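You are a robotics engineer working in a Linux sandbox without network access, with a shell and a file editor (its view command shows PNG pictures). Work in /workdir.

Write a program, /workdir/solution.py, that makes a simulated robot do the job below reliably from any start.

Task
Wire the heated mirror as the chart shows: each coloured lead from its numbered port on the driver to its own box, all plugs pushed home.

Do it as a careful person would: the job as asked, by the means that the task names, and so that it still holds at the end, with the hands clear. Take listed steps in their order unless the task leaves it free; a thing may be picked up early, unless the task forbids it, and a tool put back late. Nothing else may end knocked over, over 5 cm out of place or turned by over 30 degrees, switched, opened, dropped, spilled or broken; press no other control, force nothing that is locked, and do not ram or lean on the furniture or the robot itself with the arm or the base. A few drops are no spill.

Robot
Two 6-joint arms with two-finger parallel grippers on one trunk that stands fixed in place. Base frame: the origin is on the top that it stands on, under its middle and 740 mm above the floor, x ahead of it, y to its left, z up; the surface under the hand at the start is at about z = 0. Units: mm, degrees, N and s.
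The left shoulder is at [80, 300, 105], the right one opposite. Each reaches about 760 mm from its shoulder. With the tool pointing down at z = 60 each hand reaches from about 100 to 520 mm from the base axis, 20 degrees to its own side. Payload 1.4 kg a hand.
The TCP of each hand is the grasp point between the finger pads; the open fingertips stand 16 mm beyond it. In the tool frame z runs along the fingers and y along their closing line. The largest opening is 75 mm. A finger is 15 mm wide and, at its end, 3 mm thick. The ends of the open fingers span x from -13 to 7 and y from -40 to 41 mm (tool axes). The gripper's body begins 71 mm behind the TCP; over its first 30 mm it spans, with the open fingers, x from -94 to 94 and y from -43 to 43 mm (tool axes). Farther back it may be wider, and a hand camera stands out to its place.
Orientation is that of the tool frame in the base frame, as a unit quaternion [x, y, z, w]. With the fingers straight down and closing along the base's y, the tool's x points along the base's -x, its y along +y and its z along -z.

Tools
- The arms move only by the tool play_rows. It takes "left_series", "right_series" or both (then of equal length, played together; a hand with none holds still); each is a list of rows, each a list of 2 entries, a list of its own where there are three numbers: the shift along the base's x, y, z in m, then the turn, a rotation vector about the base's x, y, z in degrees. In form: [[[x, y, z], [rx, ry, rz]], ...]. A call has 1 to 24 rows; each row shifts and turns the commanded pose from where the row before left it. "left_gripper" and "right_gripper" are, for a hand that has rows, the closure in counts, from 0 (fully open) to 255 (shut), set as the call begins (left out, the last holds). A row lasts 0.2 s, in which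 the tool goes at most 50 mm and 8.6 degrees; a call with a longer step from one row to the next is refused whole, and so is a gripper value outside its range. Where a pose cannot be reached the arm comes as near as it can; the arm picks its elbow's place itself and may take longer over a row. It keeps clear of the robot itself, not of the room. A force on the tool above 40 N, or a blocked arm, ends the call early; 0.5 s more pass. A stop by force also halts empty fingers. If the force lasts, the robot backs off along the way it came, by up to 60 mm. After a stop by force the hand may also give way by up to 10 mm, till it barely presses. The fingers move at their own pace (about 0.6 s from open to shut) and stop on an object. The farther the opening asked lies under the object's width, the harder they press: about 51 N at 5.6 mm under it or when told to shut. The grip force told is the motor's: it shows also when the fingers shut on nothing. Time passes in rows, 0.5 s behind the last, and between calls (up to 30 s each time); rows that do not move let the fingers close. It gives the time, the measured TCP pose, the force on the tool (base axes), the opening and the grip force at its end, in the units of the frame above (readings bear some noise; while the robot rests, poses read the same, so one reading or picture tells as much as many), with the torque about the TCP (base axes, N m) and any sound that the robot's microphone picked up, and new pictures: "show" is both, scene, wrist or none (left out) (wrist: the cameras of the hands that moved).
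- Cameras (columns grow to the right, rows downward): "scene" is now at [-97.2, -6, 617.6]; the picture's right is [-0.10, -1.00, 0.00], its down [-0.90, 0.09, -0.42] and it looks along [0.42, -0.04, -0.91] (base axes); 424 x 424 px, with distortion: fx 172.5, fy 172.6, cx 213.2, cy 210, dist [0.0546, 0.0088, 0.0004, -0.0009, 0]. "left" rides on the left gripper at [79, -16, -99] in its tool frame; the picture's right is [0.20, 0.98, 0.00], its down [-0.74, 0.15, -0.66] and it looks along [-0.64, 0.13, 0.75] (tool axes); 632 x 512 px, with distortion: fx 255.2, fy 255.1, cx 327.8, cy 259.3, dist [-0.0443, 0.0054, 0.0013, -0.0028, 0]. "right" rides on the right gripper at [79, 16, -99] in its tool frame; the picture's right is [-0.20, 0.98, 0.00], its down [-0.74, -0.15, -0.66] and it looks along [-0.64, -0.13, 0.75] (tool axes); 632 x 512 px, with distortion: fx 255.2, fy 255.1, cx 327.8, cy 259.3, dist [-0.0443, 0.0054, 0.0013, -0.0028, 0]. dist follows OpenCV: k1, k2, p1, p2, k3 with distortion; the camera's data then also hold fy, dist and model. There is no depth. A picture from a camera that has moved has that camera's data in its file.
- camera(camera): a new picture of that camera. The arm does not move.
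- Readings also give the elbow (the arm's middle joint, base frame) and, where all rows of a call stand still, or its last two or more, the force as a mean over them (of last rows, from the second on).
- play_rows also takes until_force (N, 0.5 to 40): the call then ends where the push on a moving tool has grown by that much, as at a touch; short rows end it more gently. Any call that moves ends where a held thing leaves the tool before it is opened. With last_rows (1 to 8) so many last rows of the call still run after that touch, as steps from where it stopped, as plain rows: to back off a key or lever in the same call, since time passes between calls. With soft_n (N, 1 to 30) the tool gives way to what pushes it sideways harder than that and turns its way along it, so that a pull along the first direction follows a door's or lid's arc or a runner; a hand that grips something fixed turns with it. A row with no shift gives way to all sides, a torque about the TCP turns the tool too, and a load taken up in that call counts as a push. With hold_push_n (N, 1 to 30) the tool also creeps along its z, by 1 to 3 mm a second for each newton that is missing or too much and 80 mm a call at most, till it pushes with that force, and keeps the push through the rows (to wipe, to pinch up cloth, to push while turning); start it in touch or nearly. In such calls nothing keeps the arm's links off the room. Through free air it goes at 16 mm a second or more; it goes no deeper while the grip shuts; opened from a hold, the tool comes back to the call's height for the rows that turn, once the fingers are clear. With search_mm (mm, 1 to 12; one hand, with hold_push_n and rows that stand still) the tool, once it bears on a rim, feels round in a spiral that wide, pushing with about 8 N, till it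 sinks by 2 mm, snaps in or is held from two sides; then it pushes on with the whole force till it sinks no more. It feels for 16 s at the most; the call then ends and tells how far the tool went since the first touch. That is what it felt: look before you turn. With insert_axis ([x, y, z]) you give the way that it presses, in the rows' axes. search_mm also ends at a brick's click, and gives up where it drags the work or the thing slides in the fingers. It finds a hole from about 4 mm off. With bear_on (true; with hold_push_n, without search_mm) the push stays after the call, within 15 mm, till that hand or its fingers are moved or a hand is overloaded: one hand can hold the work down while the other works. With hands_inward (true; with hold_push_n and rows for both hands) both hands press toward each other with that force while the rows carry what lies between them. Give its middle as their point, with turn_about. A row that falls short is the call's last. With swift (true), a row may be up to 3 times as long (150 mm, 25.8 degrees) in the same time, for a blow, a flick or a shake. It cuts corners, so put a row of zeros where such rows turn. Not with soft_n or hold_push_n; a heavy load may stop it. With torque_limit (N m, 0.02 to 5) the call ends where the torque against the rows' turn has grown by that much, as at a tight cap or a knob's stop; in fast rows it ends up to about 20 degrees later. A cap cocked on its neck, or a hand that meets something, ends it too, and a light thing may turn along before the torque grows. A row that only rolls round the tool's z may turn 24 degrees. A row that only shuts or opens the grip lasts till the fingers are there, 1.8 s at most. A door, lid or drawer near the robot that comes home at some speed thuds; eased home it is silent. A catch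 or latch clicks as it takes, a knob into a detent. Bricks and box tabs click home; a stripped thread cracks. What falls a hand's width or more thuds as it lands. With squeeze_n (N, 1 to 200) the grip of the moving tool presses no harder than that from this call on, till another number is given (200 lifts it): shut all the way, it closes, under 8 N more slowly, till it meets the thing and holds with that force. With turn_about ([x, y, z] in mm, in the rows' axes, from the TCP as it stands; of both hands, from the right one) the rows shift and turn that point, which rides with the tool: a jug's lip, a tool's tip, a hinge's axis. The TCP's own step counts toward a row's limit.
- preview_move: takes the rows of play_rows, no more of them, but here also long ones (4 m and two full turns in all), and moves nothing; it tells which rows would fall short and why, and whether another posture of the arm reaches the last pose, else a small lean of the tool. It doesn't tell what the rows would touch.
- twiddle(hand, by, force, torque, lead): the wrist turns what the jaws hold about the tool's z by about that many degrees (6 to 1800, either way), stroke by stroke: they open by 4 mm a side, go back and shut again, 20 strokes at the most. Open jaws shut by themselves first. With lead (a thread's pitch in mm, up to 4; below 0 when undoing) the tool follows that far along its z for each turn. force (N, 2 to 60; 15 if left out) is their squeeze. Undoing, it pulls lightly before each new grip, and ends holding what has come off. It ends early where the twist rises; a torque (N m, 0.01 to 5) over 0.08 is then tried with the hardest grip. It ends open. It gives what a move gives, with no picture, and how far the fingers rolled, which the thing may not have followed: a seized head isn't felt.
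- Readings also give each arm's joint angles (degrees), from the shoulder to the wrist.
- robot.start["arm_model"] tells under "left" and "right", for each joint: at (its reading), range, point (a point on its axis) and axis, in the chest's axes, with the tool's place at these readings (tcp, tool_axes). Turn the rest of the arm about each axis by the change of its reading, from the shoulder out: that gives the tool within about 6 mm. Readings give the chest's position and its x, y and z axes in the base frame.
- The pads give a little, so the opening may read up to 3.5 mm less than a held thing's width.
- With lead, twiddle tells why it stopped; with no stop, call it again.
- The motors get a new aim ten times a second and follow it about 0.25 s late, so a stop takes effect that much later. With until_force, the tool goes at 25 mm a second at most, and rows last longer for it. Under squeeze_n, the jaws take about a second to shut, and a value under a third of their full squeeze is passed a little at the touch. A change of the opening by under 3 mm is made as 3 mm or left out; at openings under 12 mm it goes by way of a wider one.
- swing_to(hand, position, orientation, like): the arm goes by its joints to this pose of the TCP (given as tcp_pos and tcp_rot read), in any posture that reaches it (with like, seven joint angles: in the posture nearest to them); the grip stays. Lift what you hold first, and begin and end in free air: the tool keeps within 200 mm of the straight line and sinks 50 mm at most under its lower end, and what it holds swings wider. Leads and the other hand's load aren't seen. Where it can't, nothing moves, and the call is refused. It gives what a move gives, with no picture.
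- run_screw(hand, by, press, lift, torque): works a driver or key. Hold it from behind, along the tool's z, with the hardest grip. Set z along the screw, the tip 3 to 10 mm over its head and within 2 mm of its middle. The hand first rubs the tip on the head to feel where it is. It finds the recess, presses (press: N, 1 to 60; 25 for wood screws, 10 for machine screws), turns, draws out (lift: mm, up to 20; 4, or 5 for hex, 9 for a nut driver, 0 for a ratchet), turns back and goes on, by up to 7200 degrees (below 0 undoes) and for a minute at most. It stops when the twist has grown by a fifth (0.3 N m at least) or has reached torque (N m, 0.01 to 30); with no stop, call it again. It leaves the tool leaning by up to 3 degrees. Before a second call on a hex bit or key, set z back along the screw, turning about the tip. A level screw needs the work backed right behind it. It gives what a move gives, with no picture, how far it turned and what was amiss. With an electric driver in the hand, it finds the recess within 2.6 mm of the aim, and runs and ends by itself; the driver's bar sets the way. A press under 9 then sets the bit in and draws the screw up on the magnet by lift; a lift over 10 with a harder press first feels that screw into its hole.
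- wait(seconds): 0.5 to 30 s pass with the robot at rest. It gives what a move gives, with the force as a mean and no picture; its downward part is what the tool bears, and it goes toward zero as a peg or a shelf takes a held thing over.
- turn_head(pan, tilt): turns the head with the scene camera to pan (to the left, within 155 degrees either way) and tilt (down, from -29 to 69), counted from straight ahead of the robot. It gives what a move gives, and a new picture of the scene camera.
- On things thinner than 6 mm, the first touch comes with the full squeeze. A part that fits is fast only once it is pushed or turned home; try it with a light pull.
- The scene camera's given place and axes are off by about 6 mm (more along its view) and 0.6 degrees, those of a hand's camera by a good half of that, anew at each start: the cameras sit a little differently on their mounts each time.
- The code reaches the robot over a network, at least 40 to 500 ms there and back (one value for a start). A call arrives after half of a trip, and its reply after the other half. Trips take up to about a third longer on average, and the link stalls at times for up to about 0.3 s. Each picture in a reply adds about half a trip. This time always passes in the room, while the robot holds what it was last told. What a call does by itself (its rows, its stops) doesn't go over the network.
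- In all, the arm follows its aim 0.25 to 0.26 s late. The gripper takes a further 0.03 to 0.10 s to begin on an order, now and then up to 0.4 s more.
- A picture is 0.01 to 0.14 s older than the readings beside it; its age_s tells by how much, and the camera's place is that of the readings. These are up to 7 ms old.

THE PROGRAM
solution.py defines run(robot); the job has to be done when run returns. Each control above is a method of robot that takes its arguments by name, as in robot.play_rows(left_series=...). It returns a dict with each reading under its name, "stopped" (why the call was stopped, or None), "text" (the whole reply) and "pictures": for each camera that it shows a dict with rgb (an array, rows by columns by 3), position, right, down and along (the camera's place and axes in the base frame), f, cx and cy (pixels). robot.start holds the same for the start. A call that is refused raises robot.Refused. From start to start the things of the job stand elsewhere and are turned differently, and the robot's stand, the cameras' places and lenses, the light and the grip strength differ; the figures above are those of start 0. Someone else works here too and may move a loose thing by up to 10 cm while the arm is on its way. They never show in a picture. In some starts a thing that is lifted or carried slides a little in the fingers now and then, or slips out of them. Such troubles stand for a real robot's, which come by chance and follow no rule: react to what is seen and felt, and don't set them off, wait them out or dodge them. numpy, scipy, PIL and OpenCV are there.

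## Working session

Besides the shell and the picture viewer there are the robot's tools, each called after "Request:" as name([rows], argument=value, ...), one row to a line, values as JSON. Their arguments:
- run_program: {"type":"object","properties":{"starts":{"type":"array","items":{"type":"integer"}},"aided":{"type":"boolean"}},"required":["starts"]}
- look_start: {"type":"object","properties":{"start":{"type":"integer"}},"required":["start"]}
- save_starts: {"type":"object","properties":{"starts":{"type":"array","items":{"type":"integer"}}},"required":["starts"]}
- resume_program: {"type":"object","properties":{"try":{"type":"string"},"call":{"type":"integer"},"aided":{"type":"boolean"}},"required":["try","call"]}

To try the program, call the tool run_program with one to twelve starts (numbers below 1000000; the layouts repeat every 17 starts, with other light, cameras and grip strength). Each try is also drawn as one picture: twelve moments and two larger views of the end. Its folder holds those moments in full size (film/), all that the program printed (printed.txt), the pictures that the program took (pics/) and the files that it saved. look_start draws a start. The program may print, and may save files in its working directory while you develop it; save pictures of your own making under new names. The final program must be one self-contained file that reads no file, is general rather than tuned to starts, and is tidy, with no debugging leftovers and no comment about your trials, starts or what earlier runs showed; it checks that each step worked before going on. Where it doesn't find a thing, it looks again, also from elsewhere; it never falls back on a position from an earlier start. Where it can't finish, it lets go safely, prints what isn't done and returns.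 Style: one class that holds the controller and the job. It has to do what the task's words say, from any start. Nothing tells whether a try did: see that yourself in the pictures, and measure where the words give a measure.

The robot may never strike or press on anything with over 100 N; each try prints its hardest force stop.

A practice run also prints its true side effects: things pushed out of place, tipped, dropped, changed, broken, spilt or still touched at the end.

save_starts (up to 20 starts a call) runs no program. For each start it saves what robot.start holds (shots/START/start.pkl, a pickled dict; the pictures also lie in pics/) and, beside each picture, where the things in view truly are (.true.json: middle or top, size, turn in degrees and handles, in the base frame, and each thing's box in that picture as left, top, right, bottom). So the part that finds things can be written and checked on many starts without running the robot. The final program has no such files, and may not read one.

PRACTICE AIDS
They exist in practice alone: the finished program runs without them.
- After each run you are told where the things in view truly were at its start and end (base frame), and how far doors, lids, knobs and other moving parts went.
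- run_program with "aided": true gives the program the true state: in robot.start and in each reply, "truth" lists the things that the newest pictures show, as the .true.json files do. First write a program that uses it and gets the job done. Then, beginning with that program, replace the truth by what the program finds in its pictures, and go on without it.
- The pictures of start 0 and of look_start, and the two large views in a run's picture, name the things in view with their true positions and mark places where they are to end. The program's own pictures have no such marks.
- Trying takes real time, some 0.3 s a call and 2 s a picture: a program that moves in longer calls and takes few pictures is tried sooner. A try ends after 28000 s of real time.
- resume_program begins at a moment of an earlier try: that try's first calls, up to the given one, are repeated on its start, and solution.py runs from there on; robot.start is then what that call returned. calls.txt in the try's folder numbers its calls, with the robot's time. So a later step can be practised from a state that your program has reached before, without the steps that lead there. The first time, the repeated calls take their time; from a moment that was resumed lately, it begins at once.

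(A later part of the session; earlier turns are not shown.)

```bash
cd /workdir && ls && cat part_a.py
```

```text
ba.py
ba0.pkl
ba1.pkl
ba2.pkl
cam.py
devbase.py
dv.py
e1.py
e2.py
e3.py
kin.py
mk.sh
part_a.py
pics
poses0.pkl
reg.py
runs
sheet.py
shots
solution.py
start0
t1.py
t10.py
t2.py
t3.py
t4.py
t5.py
t6.py
t7.py
t8.py
t9.py
v
views12.pkl
"""Wires the heated mirror as its chart shows.

Each plug is carried onto the mirror, laid down and taken again until a hand holds it the right way round
for its socket. The hand's camera then measures the mirror and the held plug and steers the pin into the hole.
Units: mm, degrees, N. Poses are 4 x 4 matrices.
"""
from types import SimpleNamespace

import cv2
import numpy as np
from numpy.linalg import inv, norm
from scipy.spatial.transform import Rotation

# The mirror in its own frame: origin on the table under its middle, x toward the driver, z up.
GLASS_Z = 12.0
GLASS_HALF = (139.0, 199.0)
PAD = (-110.0, 20.0, 100.0)
TRACE_FIRST, TRACE_PITCH, TRACE_WIDTH, TRACE_TURN = 6.7, 12.97, 3.75, 87.85
BOXES = np.array([[[77.8, -90, GLASS_Z], [123.5, 90, 53]],
                  [[80, 132, GLASS_Z], [116, 178, 53]], [[80, -178, GLASS_Z], [116, -132, 53]],
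                  [[-107, 129.5, GLASS_Z], [-63, 179, 53]], [[-107, -179, GLASS_Z], [-63, -129.5, 53]]])
SOCKET_Z = 33.0
# Mouth (x, y), heading of a pin going in, radius of the hole.
SOCKETS = {'1': (77.8, 63, 0, 2.9), '2': (77.8, 21, 0, 2.0), '3': (77.8, -21, 0, 2.9), '4': (77.8, -63, 0, 2.9),
           'LAMP A': (80, 155, 0, 2.9), 'LAMP B': (80, -155, 0, 2.9),
           'HEATER': (-85, 129.5, 90, 2.9), 'SENSOR': (-85, -129.5, -90, 2.0)}

# A plug in its own frame: origin in the middle of its body, x along the pin.
BODY = np.array([14.0, 6.5, 6.5])
BODY_FILLET = 1.2
PIN_LENGTH = {'yellow': 10.0, 'red': 10.0, 'green': 10.0, 'blue': 14.0}
COLOURS = tuple(PIN_LENGTH)


def frame(rotation=None, place=(0, 0, 0)):
    pose = np.eye(4)
    if rotation is not None:
        pose[:3, :3] = rotation
    pose[:3, 3] = place
    return pose


def shifted(x=0.0, y=0.0, z=0.0):
    return frame(None, (x, y, z))


def turned(x=0.0, y=0.0, z=0.0):
    """The turn with this rotation vector."""
    return frame(cv2.Rodrigues(np.radians([x, y, z]).astype(float))[0])


def flat_pose(x, y, z, heading):
    return shifted(x, y, z) @ turned(z=heading)


def turn_of(pose):
    return Rotation.from_matrix(pose[:3, :3]).as_rotvec(degrees=True)


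def heading_of(vector):
    return np.degrees(np.arctan2(vector[1], vector[0]))


def wrapped(angle):
    return (angle + 180) % 360 - 180


def moved(pose, points):
    return np.asarray(points, float) @ pose[:3, :3].T + pose[:3, 3]


def socket_pose(name):
    x, y, heading, _ = SOCKETS[name]
    return flat_pose(x, y, SOCKET_Z, heading)


# ---------------------------------------------------------------- pictures

def make_view(picture):
    """A picture with its lens and its read pose, white-balanced."""
    rgb = cv2.GaussianBlur(picture['rgb'].astype(np.float32), (0, 0), 0.6) + 4
    some = rgb[::4, ::4].reshape(-1, 3)
    some = some[(some[:, 1] > 70) & (some.max(1) < 245)]
    chroma = np.log(some / some[:, 1:2])
    grey = np.array([0.08, 0, -0.12])
    for width in (0.16, 0.1):
        near = norm(chroma - grey, axis=1) < width
        if near.sum() > 200:
            grey = np.median(chroma[near], axis=0)
    axes = Rotation.from_matrix(np.array([picture['right'], picture['down'], picture['along']]).T).as_matrix()
    return SimpleNamespace(rgb=rgb / np.exp(grey).astype(np.float32), pose=frame(axes, picture['position']),
                           f=np.array([picture['f'], picture.get('fy', picture['f'])]),
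                           c=np.array([picture['cx'], picture['cy']]),
                           dist=np.array(picture.get('dist', np.zeros(5)), float), masks={})


def project(view, points):
    """Pixels of points given in the camera's frame."""
    depth = np.maximum(points[..., 2], 1e-3)
    x, y = points[..., 0] / depth, points[..., 1] / depth
    r = np.minimum(x * x + y * y, 5)
    k1, k2, p1, p2, k3 = view.dist
    gain = 1 + r * (k1 + r * (k2 + r * k3))
    bent = [x * gain + 2 * p1 * x * y + p2 * (r + 2 * x * x), y * gain + p1 * (r + 2 * y * y) + 2 * p2 * x * y]
    return np.clip(np.stack(bent, -1) * view.f + view.c, -3000, 3000)


def on_plane(view, camera, pixels, height):
    """Where the rays of these pixels meet a level plane; nan for rays that do not go down."""
    matrix = np.array([[view.f[0], 0, view.c[0]], [0, view.f[1], view.c[1]], [0, 0, 1]])
    flat = cv2.undistortPoints(np.array(pixels, float).reshape(-1, 1, 2), matrix, view.dist).reshape(-1, 2)
    rays = np.c_[flat, np.ones(len(flat))] @ camera[:3, :3].T
    drop = np.where(rays[:, 2] < -0.15, rays[:, 2], np.nan)
    return camera[:3, 3] + rays * ((height - camera[2, 3]) / drop)[:, None]


def sample(image, pixels, outside=0.0):
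    pixels = np.asarray(pixels, np.float32)
    grid = pixels if pixels.ndim == 3 else pixels[None]
    values = cv2.remap(image, grid[..., 0], grid[..., 1], cv2.INTER_LINEAR, borderValue=(outside,) * 3)
    return values if pixels.ndim == 3 else values[0]


def colour_mask(view, colour):
    """How much each pixel has a lead's colour, 0 to 1. Grey, wood and copper give 0."""
    if colour not in view.masks:
        a, b = np.log(view.rgb[..., 0] / view.rgb[..., 1]), np.log(view.rgb[..., 2] / view.rgb[..., 1])
        off_wood = 0.8 * a + 0.6 * b
        amount = {'red': np.minimum(off_wood / 0.7, (0.35 - b) / 0.2),
                  'green': np.minimum(-a / 0.55, (0.15 - b) / 0.45),
                  'yellow': np.minimum(-off_wood / 0.38, (a + 0.25) / 0.25),
                  'blue': np.minimum(b / 0.45, (0.1 - a) / 0.35)}[colour]
        lit = np.clip((view.rgb.max(2) - 22) / 20, 0, 1)
        view.masks[colour] = np.clip((amount - 0.15) / 0.7, 0, 1) * lit
    return view.masks[colour]


def colour_strength(view, colour):
    """A lead's colour as a linear mix of the channels, so that its edges lie true whatever is behind them."""
    mix = {'red': (0.46, -1, 0.54), 'blue': (-0.4, -0.6, 1)}.get(colour, (-0.46, 1, -0.54))
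    return np.maximum(view.rgb @ np.array(mix, np.float32), 0)


# ---------------------------------------------------------------- fitting outlines to pictures
# An outline has a row for each edge sample: point, direction of the edge, direction in which the image
# rises across it, and the image's channel.

def edge_samples(start, end, rising, channel, count):
    start, end = np.array(start, float), np.array(end, float)
    along = (end - start) / norm(end - start)
    return [[*(start + part * (end - start)), *along, *rising, channel] for part in (np.arange(count) + 0.5) / count]


def rounded_box_outline(low, high, fillet, eye, spacing):
    """The silhouette of a box with rounded edges as seen from eye."""
    low, high = np.array(low) + fillet, np.array(high) - fillet
    parts = []
    for axis in range(3):
        first, second = (axis + 1) % 3, (axis + 2) % 3
        count = int(np.ceil((high[axis] - low[axis]) / spacing))
        for a, b in ((-1, -1), (-1, 1), (1, -1), (1, 1)):
            points = np.zeros((count, 3))
            points[:, axis] = low[axis] + (np.arange(count) + 0.5) / count * (high[axis] - low[axis])
            points[:, first], points[:, second] = (high if a > 0 else low)[first], (high if b > 0 else low)[second]
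            out = np.zeros(3)
            out[first], out[second] = eye[second] - points[0, second], points[0, first] - eye[first]
            out *= np.sign(out[first] * a + out[second] * b) / (norm(out) + 1e-9)
            if min(out[first] * a, out[second] * b) > 0:
                parts.append(np.c_[points + fillet * out, np.tile([*np.eye(3)[axis], *-out, 0], (count, 1))])
    return np.concatenate(parts) if parts else np.zeros((0, 10))


def behind_boxes(points, eye):
    way = eye - points[:, None]
    way = np.where(np.abs(way) < 1e-9, 1e-9, way)
    a, b = (BOXES[:, 0] + 1.2 - points[:, None]) / way, (BOXES[:, 1] - 1.2 - points[:, None]) / way
    enter, leave = np.minimum(a, b).max(2), np.maximum(a, b).min(2)
    return ((leave > np.maximum(enter, 0)) & (enter < 1)).any(1)


def find_edges(view, image, outline, pose, reach):
    """Seeks each sample's edge within reach pixels. Gives the points, their pixels, normals and weights."""
    seen = moved(pose, outline[:, :3])
    pixels = project(view, seen)
    along = project(view, seen + outline[:, 3:6] @ pose[:3, :3].T) - pixels
    rising = project(view, seen + outline[:, 6:9] @ pose[:3, :3].T) - pixels
    normals = along[:, ::-1] * [-1, 1] / (norm(along, axis=1)[:, None] + 1e-9)
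    spread = (normals * rising).sum(1)
    inside = ((pixels > 4) & (pixels < np.array(image.shape[1::-1]) - 5)).all(1)
    use = inside & (seen[:, 2] > 30) & (np.abs(spread) > 0.12)
    if not use.any():
        return np.zeros((0, 3)), np.zeros((0, 2)), np.zeros((0, 2)), np.zeros(0)
    pixels, normals = pixels[use], normals[use] * np.sign(spread[use])[:, None]
    steps = np.arange(-reach - 1.5, reach + 1.6, 0.5)
    rows = np.arange(len(pixels))
    profile = sample(image, pixels[:, None] + steps[None, :, None] * normals[:, None])
    if profile.ndim == 3:
        profile = profile[rows, :, outline[use, 9].astype(int)]
    slope = profile[:, 4:] - profile[:, :-4]
    before, middle, after, steps = slope[:, :-2], slope[:, 1:-1], slope[:, 2:], steps[3:-3]
    peaks = np.where((middle >= before) & (middle > after), middle, 0)
    best = (np.minimum(peaks, 0.3) * np.exp(-0.5 * (steps / reach) ** 2)).argmax(1)
    a, b, c = before[rows, best], middle[rows, best], after[rows, best]
    offset = steps[best] + 0.5 * np.clip(0.5 * (a - c) / np.minimum(a - 2 * b + c, -1e-6), -1, 1)
    weights = np.clip((peaks[rows, best] - 0.04) / 0.12, 0, 1)
    return outline[use, :3], pixels + offset[:, None] * normals, normals, weights


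def fit_outline(view, image, outline, pose, reaches, doubt, anchor=None):
    """Moves a thing's pose in the camera's frame till its outline lies on the image's edges.

    doubt is how far (three shifts, three turns, in the thing's axes) it may lie from anchor.
    Gives the pose, the number of samples that fit and the number in view.
    """
    anchor = pose if anchor is None else anchor
    stiffness = 1 / np.r_[doubt[:3], np.radians(doubt[3:])] ** 2
    for reach in reaches:
        points, pixels, normals, weights = find_edges(view, image, outline, pose, reach)
        if len(points) < 6:
            return pose, 0.0, len(points)
        for _ in range(2):
            seen = moved(pose, points)
            miss = ((project(view, seen) - pixels) * normals).sum(1)
            scaled = normals * view.f / seen[:, 2:]
            pull = np.c_[scaled, -(scaled * seen[:, :2]).sum(1) / seen[:, 2]] @ pose[:3, :3]
            jacobian = np.c_[pull, np.cross(points, pull)]
            trust = weights / (1 + (miss / (0.5 * reach)) ** 2) ** 2 / (0.35 * reach) ** 2
            off = inv(anchor) @ pose
            off = np.r_[off[:3, 3], cv2.Rodrigues(off[:3, :3])[0].ravel()]
            step = -np.linalg.solve(jacobian.T @ (jacobian * trust[:, None]) + np.diag(stiffness),
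                                    jacobian.T @ (trust * miss) + stiffness * off)
            pose = pose @ frame(cv2.Rodrigues(step[3:])[0], step[:3])
    return pose, float((weights * np.exp(-0.5 * miss ** 2)).sum()), len(points)


# ---------------------------------------------------------------- the mirror

def mirror_markings():
    """The pad's border and traces, the holes and the glass's rim. Channel 0 is brightness, 1 is orangeness."""
    near, far, half = PAD
    z, w = GLASS_Z, TRACE_WIDTH / 2
    rows = edge_samples((far, -half, z), (far, half, z), (-1, 0, 0), 0, 30)
    rows += edge_samples((near, -half, z), (near, half, z), (1, 0, 0), 0, 30)
    for side in (1, -1):
        rows += edge_samples((near, side * half, z), (far, side * half, z), (0, -side, 0), 0, 26)
        rim_x, rim_y = side * GLASS_HALF[0], side * GLASS_HALF[1]
        rows += edge_samples((rim_x, -190, z), (rim_x, 190, z), (side, 0, 0), 1, 20)
        rows += edge_samples((-130, rim_y, z + 2), (130, rim_y, z + 2), (0, side, 0), 1, 14)
        for index in range(9):
            x = TRACE_FIRST - index * TRACE_PITCH
            rows += edge_samples((x + side * w, -82, z), (x + side * w, 82, z), (-side, 0, 0), 1, 12)
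            y = TRACE_TURN * (1 if index % 2 else -1) + side * w
            if index < 8:
                rows += edge_samples((x - 3, y, z), (x - TRACE_PITCH + 3, y, z), (0, -side, 0), 1, 2)
    for name, (_, _, _, radius) in SOCKETS.items():
        pose = socket_pose(name)
        for angle in np.arange(8) * np.pi / 4:
            out = pose[:3, :3] @ [0, np.cos(angle), np.sin(angle)]
            rows.append([*(pose[:3, 3] + radius * out), *np.cross(pose[:3, 0], out), *out, 0])
    return np.array(rows)


MARKINGS = mirror_markings()


def mirror_outline(pose):
    eye = inv(pose)[:3, 3]
    boxes = np.concatenate([rounded_box_outline(low - [0, 0, 8], high, 3.0, eye, 12) for low, high in BOXES])
    outline = np.r_[MARKINGS, boxes[boxes[:, 2] > GLASS_Z + 3]]
    return outline[~behind_boxes(outline[:, :3], eye)]


def mirror_image(view):
    red, blue = view.rgb[..., 0], view.rgb[..., 2]
    return np.dstack([np.log(view.rgb.mean(2) + 4), 2.5 * (red - blue) / (red + blue + 8)])


def fit_mirror(view, guess, spread):
    """The mirror's pose in the camera's frame, sought up to spread mm round the guess, and the fit's counts."""
    image, outline, doubt = mirror_image(view), mirror_outline(guess), np.array([25, 25, 15, 5, 5, 5])
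    offsets = np.arange(-spread, spread + 0.1, 6.5)
    starts = [guess @ shifted(x, y) for x in offsets for y in offsets]
    if len(starts) > 1:
        rough = [fit_outline(view, image, outline[::2], start, (8, 5, 3), doubt) for start in starts]
        starts = [pose for pose, _, _ in sorted(rough, key=lambda fit: -fit[1])[:3]]
    fits = [fit_outline(view, image, outline, start, (6, 4, 3, 2), doubt) for start in starts]
    pose = max(fits, key=lambda fit: fit[1])[0]
    return fit_outline(view, image, mirror_outline(pose), pose, (2, 1.5), doubt)


# ---------------------------------------------------------------- plugs

BODY_CORNERS = np.array([[x, y, z] for x in (-1, 1) for y in (-1, 1) for z in (-1, 1)]) * (BODY - 0.4)
ROUND = np.array([[0, np.cos(angle), np.sin(angle)] for angle in np.arange(8) * np.pi / 4])


def taper(start, end, start_radius, end_radius):
    return np.r_[ROUND * start_radius + [start, 0, 0], ROUND * end_radius + [end, 0, 0]]


TAIL = taper(-BODY[0], -BODY[0] - 20, 3.6, 1.9)


def covered(view, pose, solid, pixels, margin):
    """Which pixels lie within margin of a convex solid's picture."""
    hull = cv2.convexHull(project(view, moved(pose, solid)).astype(np.float32))
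    return np.array([cv2.pointPolygonTest(hull, (float(u), float(v)), True) > -margin for u, v in pixels], bool)


def plug_outline(view, pose, colour, blinds=()):
    """The silhouette of a plug's body but for what its tail, its pin or the blinds cover."""
    outline = rounded_box_outline(-BODY, BODY, BODY_FILLET, inv(pose)[:3, 3], 1.5)
    pixels = project(view, moved(pose, outline[:, :3]))
    hidden = covered(view, pose, TAIL, pixels, 1.0)
    if inv(pose)[0, 3] > BODY[0]:
        hidden |= covered(view, pose, taper(BODY[0], BODY[0] + PIN_LENGTH[colour], 2.7, 2.7), pixels, 1.0)
    for blind in blinds:
        hidden |= covered(view, np.eye(4), blind, pixels, 1.0)
    return outline[~hidden]


def fit_plug(view, colour, guess, doubt, reaches=(5, 4, 3, 2, 1.5), blinds=()):
    """A plug's pose in the camera's frame, and the share of its outline that fits."""
    strength = colour_strength(view, colour)
    level = np.median(sample(strength, project(view, moved(guess, BODY_CORNERS * 0.4))))
    image = 0.4 * np.minimum(strength / max(level, 12), 1.5)
    pose, share = guess, 0.0
    for part in (reaches[:-2], reaches[-2:]):
        outline = plug_outline(view, pose, colour, blinds)
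        pose, good, count = fit_outline(view, image, outline, pose, part, np.array(doubt, float), guess)
        share = good / max(count, 12)
    return pose, share


def plug_likeness(view, colour, pose, slack):
    """How well a plug's shape at this pose matches the colour mask, and the best shift of it in pixels."""
    solids = [project(view, moved(pose, solid)) for solid in (BODY_CORNERS, TAIL)]
    pin = project(view, moved(pose, taper(BODY[0] + 2, BODY[0] + 12, 3, 3)))
    low = np.floor(np.concatenate(solids + [pin]).min(0)) - 4
    size = (np.ceil(np.concatenate(solids + [pin]).max(0)) + 4 - low).astype(int)
    if size.max() > 260:
        return -1.0, np.zeros(2)

    def drawn(points):
        corners = cv2.convexHull(np.round((points - low) * 8).astype(np.int32))
        return cv2.fillConvexPoly(np.zeros(size[::-1], np.uint8), corners, 255, cv2.LINE_8, 3) > 0

    body, tail = drawn(solids[0]), drawn(solids[1])
    shape = body | tail
    rim = (cv2.dilate(body.astype(np.uint8), np.ones((7, 7))) > 0) | drawn(pin)
    template = (shape - 0.6 * (rim & ~shape)).astype(np.float32)
    patch = cv2.warpAffine(colour_mask(view, colour), np.array([[1, 0, slack - low[0]], [0, 1, slack - low[1]]]),
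                           tuple(int(side) + 2 * slack for side in size))
    match = cv2.matchTemplate(patch, template, cv2.TM_CCORR)
    _, best, _, place = cv2.minMaxLoc(match)
    return (2 * best - shape.sum()) / body.sum(), np.array(place) - slack


def find_plugs(view, camera, colour, floor, most=4):
    """The plugs of a colour that lie in view, best first. camera and the poses are in a level frame in which
    floor(point) is the height of the ground."""
    mask = colour_mask(view, colour)
    depth = cv2.GaussianBlur(cv2.distanceTransform((mask > 0.5).astype(np.uint8), cv2.DIST_L2, 5), (0, 0), 1.0)
    rows, columns = np.nonzero((depth >= cv2.dilate(depth, np.ones((5, 5)))) & (depth > 1.8))
    if not len(rows):
        return []
    peaks = np.c_[columns, rows].astype(float)
    places = on_plane(view, camera, peaks, GLASS_Z + 4)
    distances = norm(places - camera[:3, 3], axis=1)
    radii = depth[rows, columns] * moved(inv(camera), places)[:, 2] / view.f[0]
    order = [i for i in np.argsort(distances - 20 * radii) if 3.6 < radii[i] < 14 and distances[i] < 480]
    plugs, tried = [], []
    for index in order:
        if len(tried) >= 3 * most or any(norm(places[index] - other) < 12 for other in tried):
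            continue
        tried.append(places[index])
        height = floor(places[index]) + BODY[2]
        place = on_plane(view, camera, peaks[index], height)[0]
        slack = int(2 + 7 * view.f[0] / distances[index])
        tries = [(*plug_likeness(view, colour, inv(camera) @ flat_pose(*place, heading), slack), heading)
                 for heading in range(0, 360, 12)]
        likeness, offset, heading = max(tries, key=lambda item: item[0])
        if likeness < 0.05:
            continue
        guess = inv(camera) @ flat_pose(*on_plane(view, camera, peaks[index] + offset, height)[0], heading)
        pose, share = fit_plug(view, colour, guess, (8, 8, 3, 4, 4, 15))
        likeness = plug_likeness(view, colour, pose, 1)[0]
        plug = SimpleNamespace(pose=camera @ pose, share=share, likeness=likeness, distance=distances[index])
        if share > 0.4 and likeness > 0.25:
            plugs.append(plug)
    plugs.sort(key=lambda plug: -plug.share - plug.likeness)
    return [plug for i, plug in enumerate(plugs)
            if all(norm(plug.pose[:3, 3] - other.pose[:3, 3]) > 12 for other in plugs[:i])][:most]
```

```bash
cd /workdir && cat kin.py devbase.py mk.sh dv.py t6.py t10.py sheet.py; ls runs runs/005_start12
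```

```text
import numpy as np
from scipy.spatial.transform import Rotation as Rot
def rv(v):
    v=np.asarray(v,float); a=np.linalg.norm(v)
    if a<1e-12: return np.eye(3)
    k=v/a; K=np.array([[0,-k[2],k[1]],[k[2],0,-k[0]],[-k[1],k[0],0]])
    return np.eye(3)+np.sin(a)*K+(1-np.cos(a))*K@K
def lg(R): return Rot.from_matrix(R).as_rotvec()
def Rz(d): return rv([0,0,np.radians(d)])
def Ry(d): return rv([0,np.radians(d),0])
def Rx(d): return rv([np.radians(d),0,0])
DOWN=np.diag([-1.,1,-1])
class Arm:
    def __init__(s,start,hand):
        m=start['arm_model'][hand]; idx=[0,1,3,4,5,6]; s.idx=idx
        c=np.array(start['chest position'])
        s.at=np.array(m['at'])[idx]; s.rng=np.array(m['range'])[idx]
        s.pt=np.array(m['point'])[idx]+c; s.ax=np.array(m['axis'])[idx]; s.ax/=np.linalg.norm(s.ax,axis=1)[:,None]
        s.tcp=np.array(m['tcp'])+c; s.R0=Rot.from_matrix(np.array(m['tool_axes']).T).as_matrix()
    def fk(s,q,full=False):
        R=np.eye(3);t=np.zeros(3);P=[];A=[]
        for p,a,d in zip(s.pt,s.ax,np.radians(q-s.at)):
            P.append(R@p+t);A.append(R@a)
            Q=rv(a*d); t=t+R@(p-Q@p); R=R@Q
        p=R@s.tcp+t
        if full: return p,R@s.R0,np.array(P),np.array(A)
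        return p,R@s.R0
    def ik(s,p,R,q0=None,margin=2):
        q=np.array(s.at if q0 is None else q0,float)
        for it in range(60):
            pp,RR,P,A=s.fk(q,True)
            e=np.r_[p-pp,200*lg(R@RR.T)]
            if np.linalg.norm(e)<.05: break
            J=np.r_[np.cross(A,pp-P).T,200*A.T]
            d=np.linalg.solve(J.T@J+25*np.eye(6),J.T@e)
            d*=min(1,.4/np.abs(d).max())
            q=np.clip(q+np.degrees(d),s.rng[:,0]+margin,s.rng[:,1]-margin)
        return q,np.linalg.norm(e)
import pickle, os
np.set_printoptions(precision=1,suppress=True,linewidth=170)
class Dev:
    def __init__(s,robot):
        s.r=robot; s.last=robot.start; s.log=[]
        s.arm={h:Arm(robot.start,h) for h in ('left','right')} if 'arm_model' in robot.start else None
    def call(s,name,tag='',**k):
        o=getattr(s.r,name)(**k)
        if 'left_tcp_pos' in o: s.last=o
        s.log.append((name,tag,k,o)); return o
    def save(s): pickle.dump(s.log,open('log.pkl','wb'))
    def pose(s,h): return np.array(s.last[h+'_tcp_pos']),Rot.from_quat(s.last[h+'_tcp_rot']).as_matrix()
    def show(s,h,tag=''):
        o=s.last;p,R=s.pose(h)
        print(tag,'t',o['time'],p,np.degrees(lg(R@DOWN.T)),'F',o[h+'_force'],'gap',o[h+'_finger_gap'],o[h+'_gripper_force'],'q',o[h+'_joint angles'],o['stopped'] or '')
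    def shift(s,h,d,w=(0,0,0),step=30,rest=1,tag='',**k):
        d=np.array(d,float);w=np.array(w,float)
        n=int(max(1,np.ceil(np.linalg.norm(d)/step),np.ceil(np.linalg.norm(w)/8)))
        rows=[[list(d/n/1000),list(w/n)]]*n+[[[0,0,0],[0,0,0]]]*rest
        if 'grip' in k: k[h+'_gripper']=k.pop('grip')
        while len(rows)>24:
            s.call('play_rows',**{h+'_series':rows[:24]});rows=rows[24:]
        return s.call('play_rows',tag,**{h+'_series':rows},**k)
    def go(s,h,p,R,**k):
        p0,R0=s.pose(h)
        return s.shift(h,np.array(p)-p0,np.degrees(lg(R@R0.T)),**k)
#!/bin/bash
cat kin.py devbase.py "$@" > solution.py
import pickle,json,time,glob
from part_a import *
import part_a as A
from sheet import sheet
np.set_printoptions(precision=1,suppress=True,linewidth=170)
def bgr(v,sc=1): return cv2.resize(np.clip(v.rgb[...,::-1],0,255).astype(np.uint8),None,fx=sc,fy=sc,interpolation=cv2.INTER_CUBIC)
def dots(im,uv,sc,col,r=1):
    for u in uv: cv2.circle(im,tuple(((u+.5)*sc-.5).round().astype(int)),r,col,-1)
def drawplug(im,v,pose,c,sc,blinds=()):
    dots(im,project(v,moved(pose,plug_outline(v,pose,c,blinds)[:,:3])),sc,(255,0,255));dots(im,project(v,moved(pose,[[A.BODY[0]+PIN_LENGTH[c],0,0]])),sc,(255,255,0),2)
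def drawmirror(im,v,pose,sc): dots(im,project(v,moved(pose,mirror_outline(pose)[:,:3])),sc,(0,200,0))
def p6(T): return np.r_[T[:3,3],Rotation.from_matrix(T[:3,:3]).as_euler('xyz',degrees=True)]
def tcp(o,h): return frame(Rotation.from_quat(o[h+'_tcp_rot']).as_matrix(),o[h+'_tcp_pos'])
import pickle,json,numpy as np
from kin import *
np.set_printoptions(precision=0,suppress=True,linewidth=170)
def ik(side,p,R):
    W=p-R@[44,0,166.2];d=W-[60,300*side,105];h=np.arctan2(d[1],d[0]);L=rv([0,0,-h])@R
    de=-np.arcsin(L[1,2]);th=np.arctan2(-L[2,2],L[0,2])
    K=rv([0,0,de])@rv([0,-th,0])@L;roll=np.arctan2(-K[2,1],K[1,1])
    x=np.hypot(d[0],d[1])-20-74*np.cos(th);z=d[2]+74*np.sin(th);D=np.hypot(x,z);a,b=264,252.2
    if D>=a+b: return np.zeros(6),-(D-a-b)/3-10
    q2=np.arctan2(x,z)-np.arccos((a*a+D*D-b*b)/(2*a*D));q3=np.pi-np.arccos((a*a+b*b-D*D)/(2*a*b))+np.radians(13.76)
    q=np.degrees([-side*h,q2,q3,th-q2-q3+np.pi/2,de+np.pi/2,side*roll])
    lo=np.array([-148,-88,35,-88,2,-118]);hi=np.array([173,118,175,88,178,118])
    return q,min((q-lo).min(),(hi-q).min())
if __name__=='__main__':
    d=pickle.load(open('shots/0/start.pkl','rb'))
    for h,s in(('left',1),('right',-1)):
        a=Arm(d,h);q=np.array([20,10,100,50,80,40.]);print(ik(s,*a.fk(q)))
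    MM={2:(300,92,-87),4:(300,118,-92),6:(245,5,-95),16:(310,130,-92)}
    SO=[(78,63,0),(78,21,0),(78,-21,0),(78,-63,0),(80,155,0),(80,-155,0),(-85,130,90),(-85,-130,-90)]
    for s in range(17):
        T=[t for c in('scene','left','right') for t in json.load(open(f'shots/{s}/pics/000_{c}.true.json'))['things'] if t['name']=='heated mirror']
        x,y,yaw=(*T[0]['centre'][:2],T[0]['yaw']) if T else MM[s]
        Q=Rz(yaw+90);out=''
        for sx,sy,ph in SO:
            for side in(1,-1):
                best=None
                for lean in(0,10,-10,20,-20,30,-30):
                    P=Q@Rz(ph);R=P@Rx(lean)@Ry(-20)@DOWN
                    m=min(ik(side,np.array([x,y,0])+Q@[sx,sy,42]-P@[k,0,0],R)[1] for k in(15,45))
                    if m>6 and best is None:best=lean
                out+='%3s'%('.' if best is None else best)+' '
            out+='|'
        print('%2d'%s,'%4d %4d %4d'%(x,y,yaw+90),out)
from dv import *
from kin import Arm
from scipy.optimize import least_squares
L=pickle.load(open('runs/003_start0/log.pkl','rb'))+pickle.load(open('runs/004_start0/log.pkl','rb'))[-5:];st=pickle.load(open('shots/0/start.pkl','rb'))
M=flat_pose(288,-26,0,-11)
for h in('left','right'):
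    arm=Arm(st,h);D=[]
    for n,t,k,o in L:
        if h in o.get('pictures',{}):
            v=make_view(o['pictures'][h]);m,g,c=fit_mirror(v,inv(v.pose)@M,19.5);q=np.array(o[h+'_joint angles'])[arm.idx]
            p,R,P,Ax=arm.fk(q,True);D.append((M@inv(m),v.pose,P,Ax))
            if h=='left':print(round(g),c,p-o[h+'_tcp_pos'],p6(inv(tcp(o,h))@v.pose)[:3])
    for sag in(0,1):
        rows=[];rhs=[]
        for true,read,P,Ax in D:
            x=read[:3,3];J=np.r_[np.cross(Ax,x-P).T*np.pi/180,Ax.T];lever=np.cross(x-P,[0,0,-1]);tq=(lever*Ax).sum(1)/300
            J=np.c_[J,np.r_[read[:3,:3],np.zeros((3,3))],np.r_[np.zeros((3,3)),read[:3,:3]],sag*J*tq]
            e=np.r_[true[:3,3]-x,turn_of(true@inv(read))];w=np.array([1,1,1,4,4,4]);rows.append(J*w[:,None]);rhs.append(e*w)
        Am=np.concatenate(rows);b=np.concatenate(rhs);pr=1/np.r_[[2]*6,[3]*3,[.4]*3,[.5]*6]**2
        x=np.linalg.solve(Am.T@Am+np.diag(pr),Am.T@b);r=(b-Am@x).reshape(-1,6)/w
        print(h,x,'\n rms',np.sqrt((r**2).mean(0)).round(2).tolist(),np.abs(r).max(0))
import sys,cv2,numpy as np
def sheet(ims,cols,out,scale=1):
    ims=[cv2.resize(i,None,fx=scale,fy=scale,interpolation=cv2.INTER_CUBIC) for i in ims]
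    h=max(i.shape[0] for i in ims);w=max(i.shape[1] for i in ims)
    rows=(len(ims)+cols-1)//cols
    S=np.zeros((rows*h,cols*w,3),np.uint8)
    for k,i in enumerate(ims):
        S[k//cols*h:k//cols*h+i.shape[0],k%cols*w:k%cols*w+i.shape[1]]=i
    cv2.imwrite(out,S)
if __name__=='__main__':
    sheet([cv2.imread(f) for f in sys.argv[4:]],int(sys.argv[2]),sys.argv[1],float(sys.argv[3]))
runs:
002_start1
003_start0
004_start0
005_start12

runs/005_start12:
calls.txt
film
film.png
log.pkl
pics
printed.txt
solution.py
```

```bash
cd /workdir && cat e3.py; cat runs/005_start12/printed.txt | tail -40; cat runs/005_start12/calls.txt | head -50; cat shots/0/pics/000_scene.true.json | head -c 3000
```

```text
def run(robot):
    s=Dev(robot)
    M=[t for t in robot.start['truth'] if t['name']=='heated mirror'][0]
    c=np.array(M['centre'],float);c[2]=0;Q=Rz(M['yaw']+90)
    h='right'
    R=Q@Ry(-20)@DOWN
    s.go(h,c+Q@[10,-63,100],R,grip=215)
    s.go(h,c+Q@[10,-63,42],R,show='wrist',tag='v')
    for ax in range(3):
        for d in [1.5]*4+[-1.5]*4:
            s.shift(h,Q@np.eye(3)[ax]*d,rest=0,show='wrist',tag=f'{ax} {d}')
    for d in [4]*4+[-4]*4:
        s.shift(h,Q@[d,0,0],rest=0,show='wrist',tag=f'0 {d}')
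    s.call('wait','wait',seconds=3);s.call('camera','cam',camera=h)
    s.save()
1 2.6 s play_rows
2 3.8 s play_rows
3 4.8 s play_rows
4 5.7 s play_rows
5 6.6 s play_rows
6 7.5 s play_rows
7 8.4 s play_rows
8 9.2 s play_rows
9 10.2 s play_rows
10 11.1 s play_rows
11 12.0 s play_rows
12 12.9 s play_rows
13 13.8 s play_rows
14 14.7 s play_rows
15 15.6 s play_rows
16 16.5 s play_rows
17 17.4 s play_rows
18 18.3 s play_rows
19 19.2 s play_rows
20 20.1 s play_rows
21 21.0 s play_rows
22 21.9 s play_rows
23 22.8 s play_rows
24 23.7 s play_rows
25 24.6 s play_rows
26 25.5 s play_rows
27 26.4 s play_rows
28 27.3 s play_rows
29 28.2 s play_rows
30 29.1 s play_rows
31 30.0 s play_rows
32 30.9 s play_rows
33 31.8 s play_rows
34 32.7 s play_rows
35 36.4 s wait
36 36.5 s camera
{"time_s": 0.0, "things": [{"name": "yellow lead", "centre": [384.0, -384.0, 11.0], "corners": [[469.0, -390.0, 10.0], [466.0, -360.0, 10.0], [284.0, -371.0, 15.0], [287.0, -413.0, 15.0]], "top_z": 15.0, "box": [277, 146, 304, 180]}, {"name": "yellow plug", "centre": [262.0, -372.0, 15.0], "size": [13.0, 13.0, 48.0], "yaw": -86.0, "tilt": 90, "foot_top_z": [8.0, 21.0], "box": [292, 180, 298, 190]}, {"name": "yellow plug", "centre": [265.0, -414.0, 15.0], "size": [13.0, 13.0, 48.0], "yaw": -86.0, "tilt": 90, "foot_top_z": [8.0, 21.0], "box": [302, 178, 309, 189]}, {"name": "blue lead", "centre": [352.0, 390.0, 11.0], "corners": [[433.0, 378.0, 10.0], [437.0, 405.0, 10.0], [253.0, 408.0, 15.0], [254.0, 366.0, 15.0]], "top_z": 15.0, "box": [95, 164, 114, 202]}, {"name": "blue plug", "centre": [230.0, 365.0, 15.0], "size": [13.0, 13.0, 52.0], "yaw": -88.0, "tilt": 90, "foot_top_z": [8.0, 21.0], "box": [103, 202, 110, 215]}, {"name": "red lead", "centre": [390.0, -468.0, 11.0], "corners": [[476.0, -474.0, 10.0], [468.0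, -441.0, 10.0], [290.0, -455.0, 15.0], [293.0, -497.0, 15.0]], "top_z": 15.0, "box": [296, 143, 324, 177]}, {"name": "red plug", "centre": [268.0, -456.0, 15.0], "size": [13.0, 13.0, 48.0], "yaw": -86.0, "tilt": 90, "foot_top_z": [8.0, 21.0], "box": [312, 176, 320, 186]}, {"name": "red plug", "centre": [271.0, -498.0, 15.0], "size": [13.0, 13.0, 48.0], "yaw": -86.0, "tilt": 90, "foot_top_z": [8.0, 21.0], "box": [322, 175, 329, 185]}, {"name": "green lead", "centre": [355.0, 306.0, 11.0], "corners": [[435.0, 288.0, 10.0], [436.0, 324.0, 10.0], [255.0, 324.0, 15.0], [257.0, 282.0, 15.0]], "top_z": 15.0, "box": [118, 162, 135, 201]}, {"name": "green plug", "centre": [234.0, 323.0, 15.0], "size": [13.0, 13.0, 48.0], "yaw": -88.0, "tilt": 90, "foot_top_z": [8.0, 21.0], "box": [116, 201, 122, 212]}, {"name": "green plug", "centre": [235.0, 281.0, 15.0], "size": [13.0, 13.0, 48.0], "yaw": -88.0, "tilt": 90, "foot_top_z": [8.0, 21.0], "box": [128, 199, 133, 211]}, {"name": "lead board", "centre": [324.0, 347.0, 4.0], "size": [170.0, 260.0, 8.0], "yaw": -88.0, "tilt": 0, "foot_top_z": [0.0, 8.0], "box": [92, 160, 140, 219]}, {"name": "cable board", "centre": [357.0, -429.0, 4.0], "size": [170.0, 260.0, 8.0], "yaw": -86.0, "tilt": 0, "foot_top_z": [0.0, 8.0], "box": [272, 140, 333, 196]}, {"name": "wiring chart", "centre": [612.0, 290.0, 133.0], "size": [420.0, 193.0, 265.0], "yaw": -92.0, "tilt": 0, "foot_top_z": [0.0, 265.0], "box": [56, 53, 182, 154]}, {"name": "heated mirror", "centre": [288.0, -26.0, 27.0], "size": [400.0, 280.0, 54.0], "yaw": -101.0, "tilt": 0, "foot_top_z": [0.0, 54.0], "box": [152, 155, 259, 224]}, {"name": "folded green t-shirt", "centre": [615.0, -499.0, 10.0], "size": [189.0, 229.0, 21.0], "yaw": -1.0, "tilt": 0, "foot_top_z": [-2.0, 22.0], "box": [276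, 115, 329, 138]}]}
```

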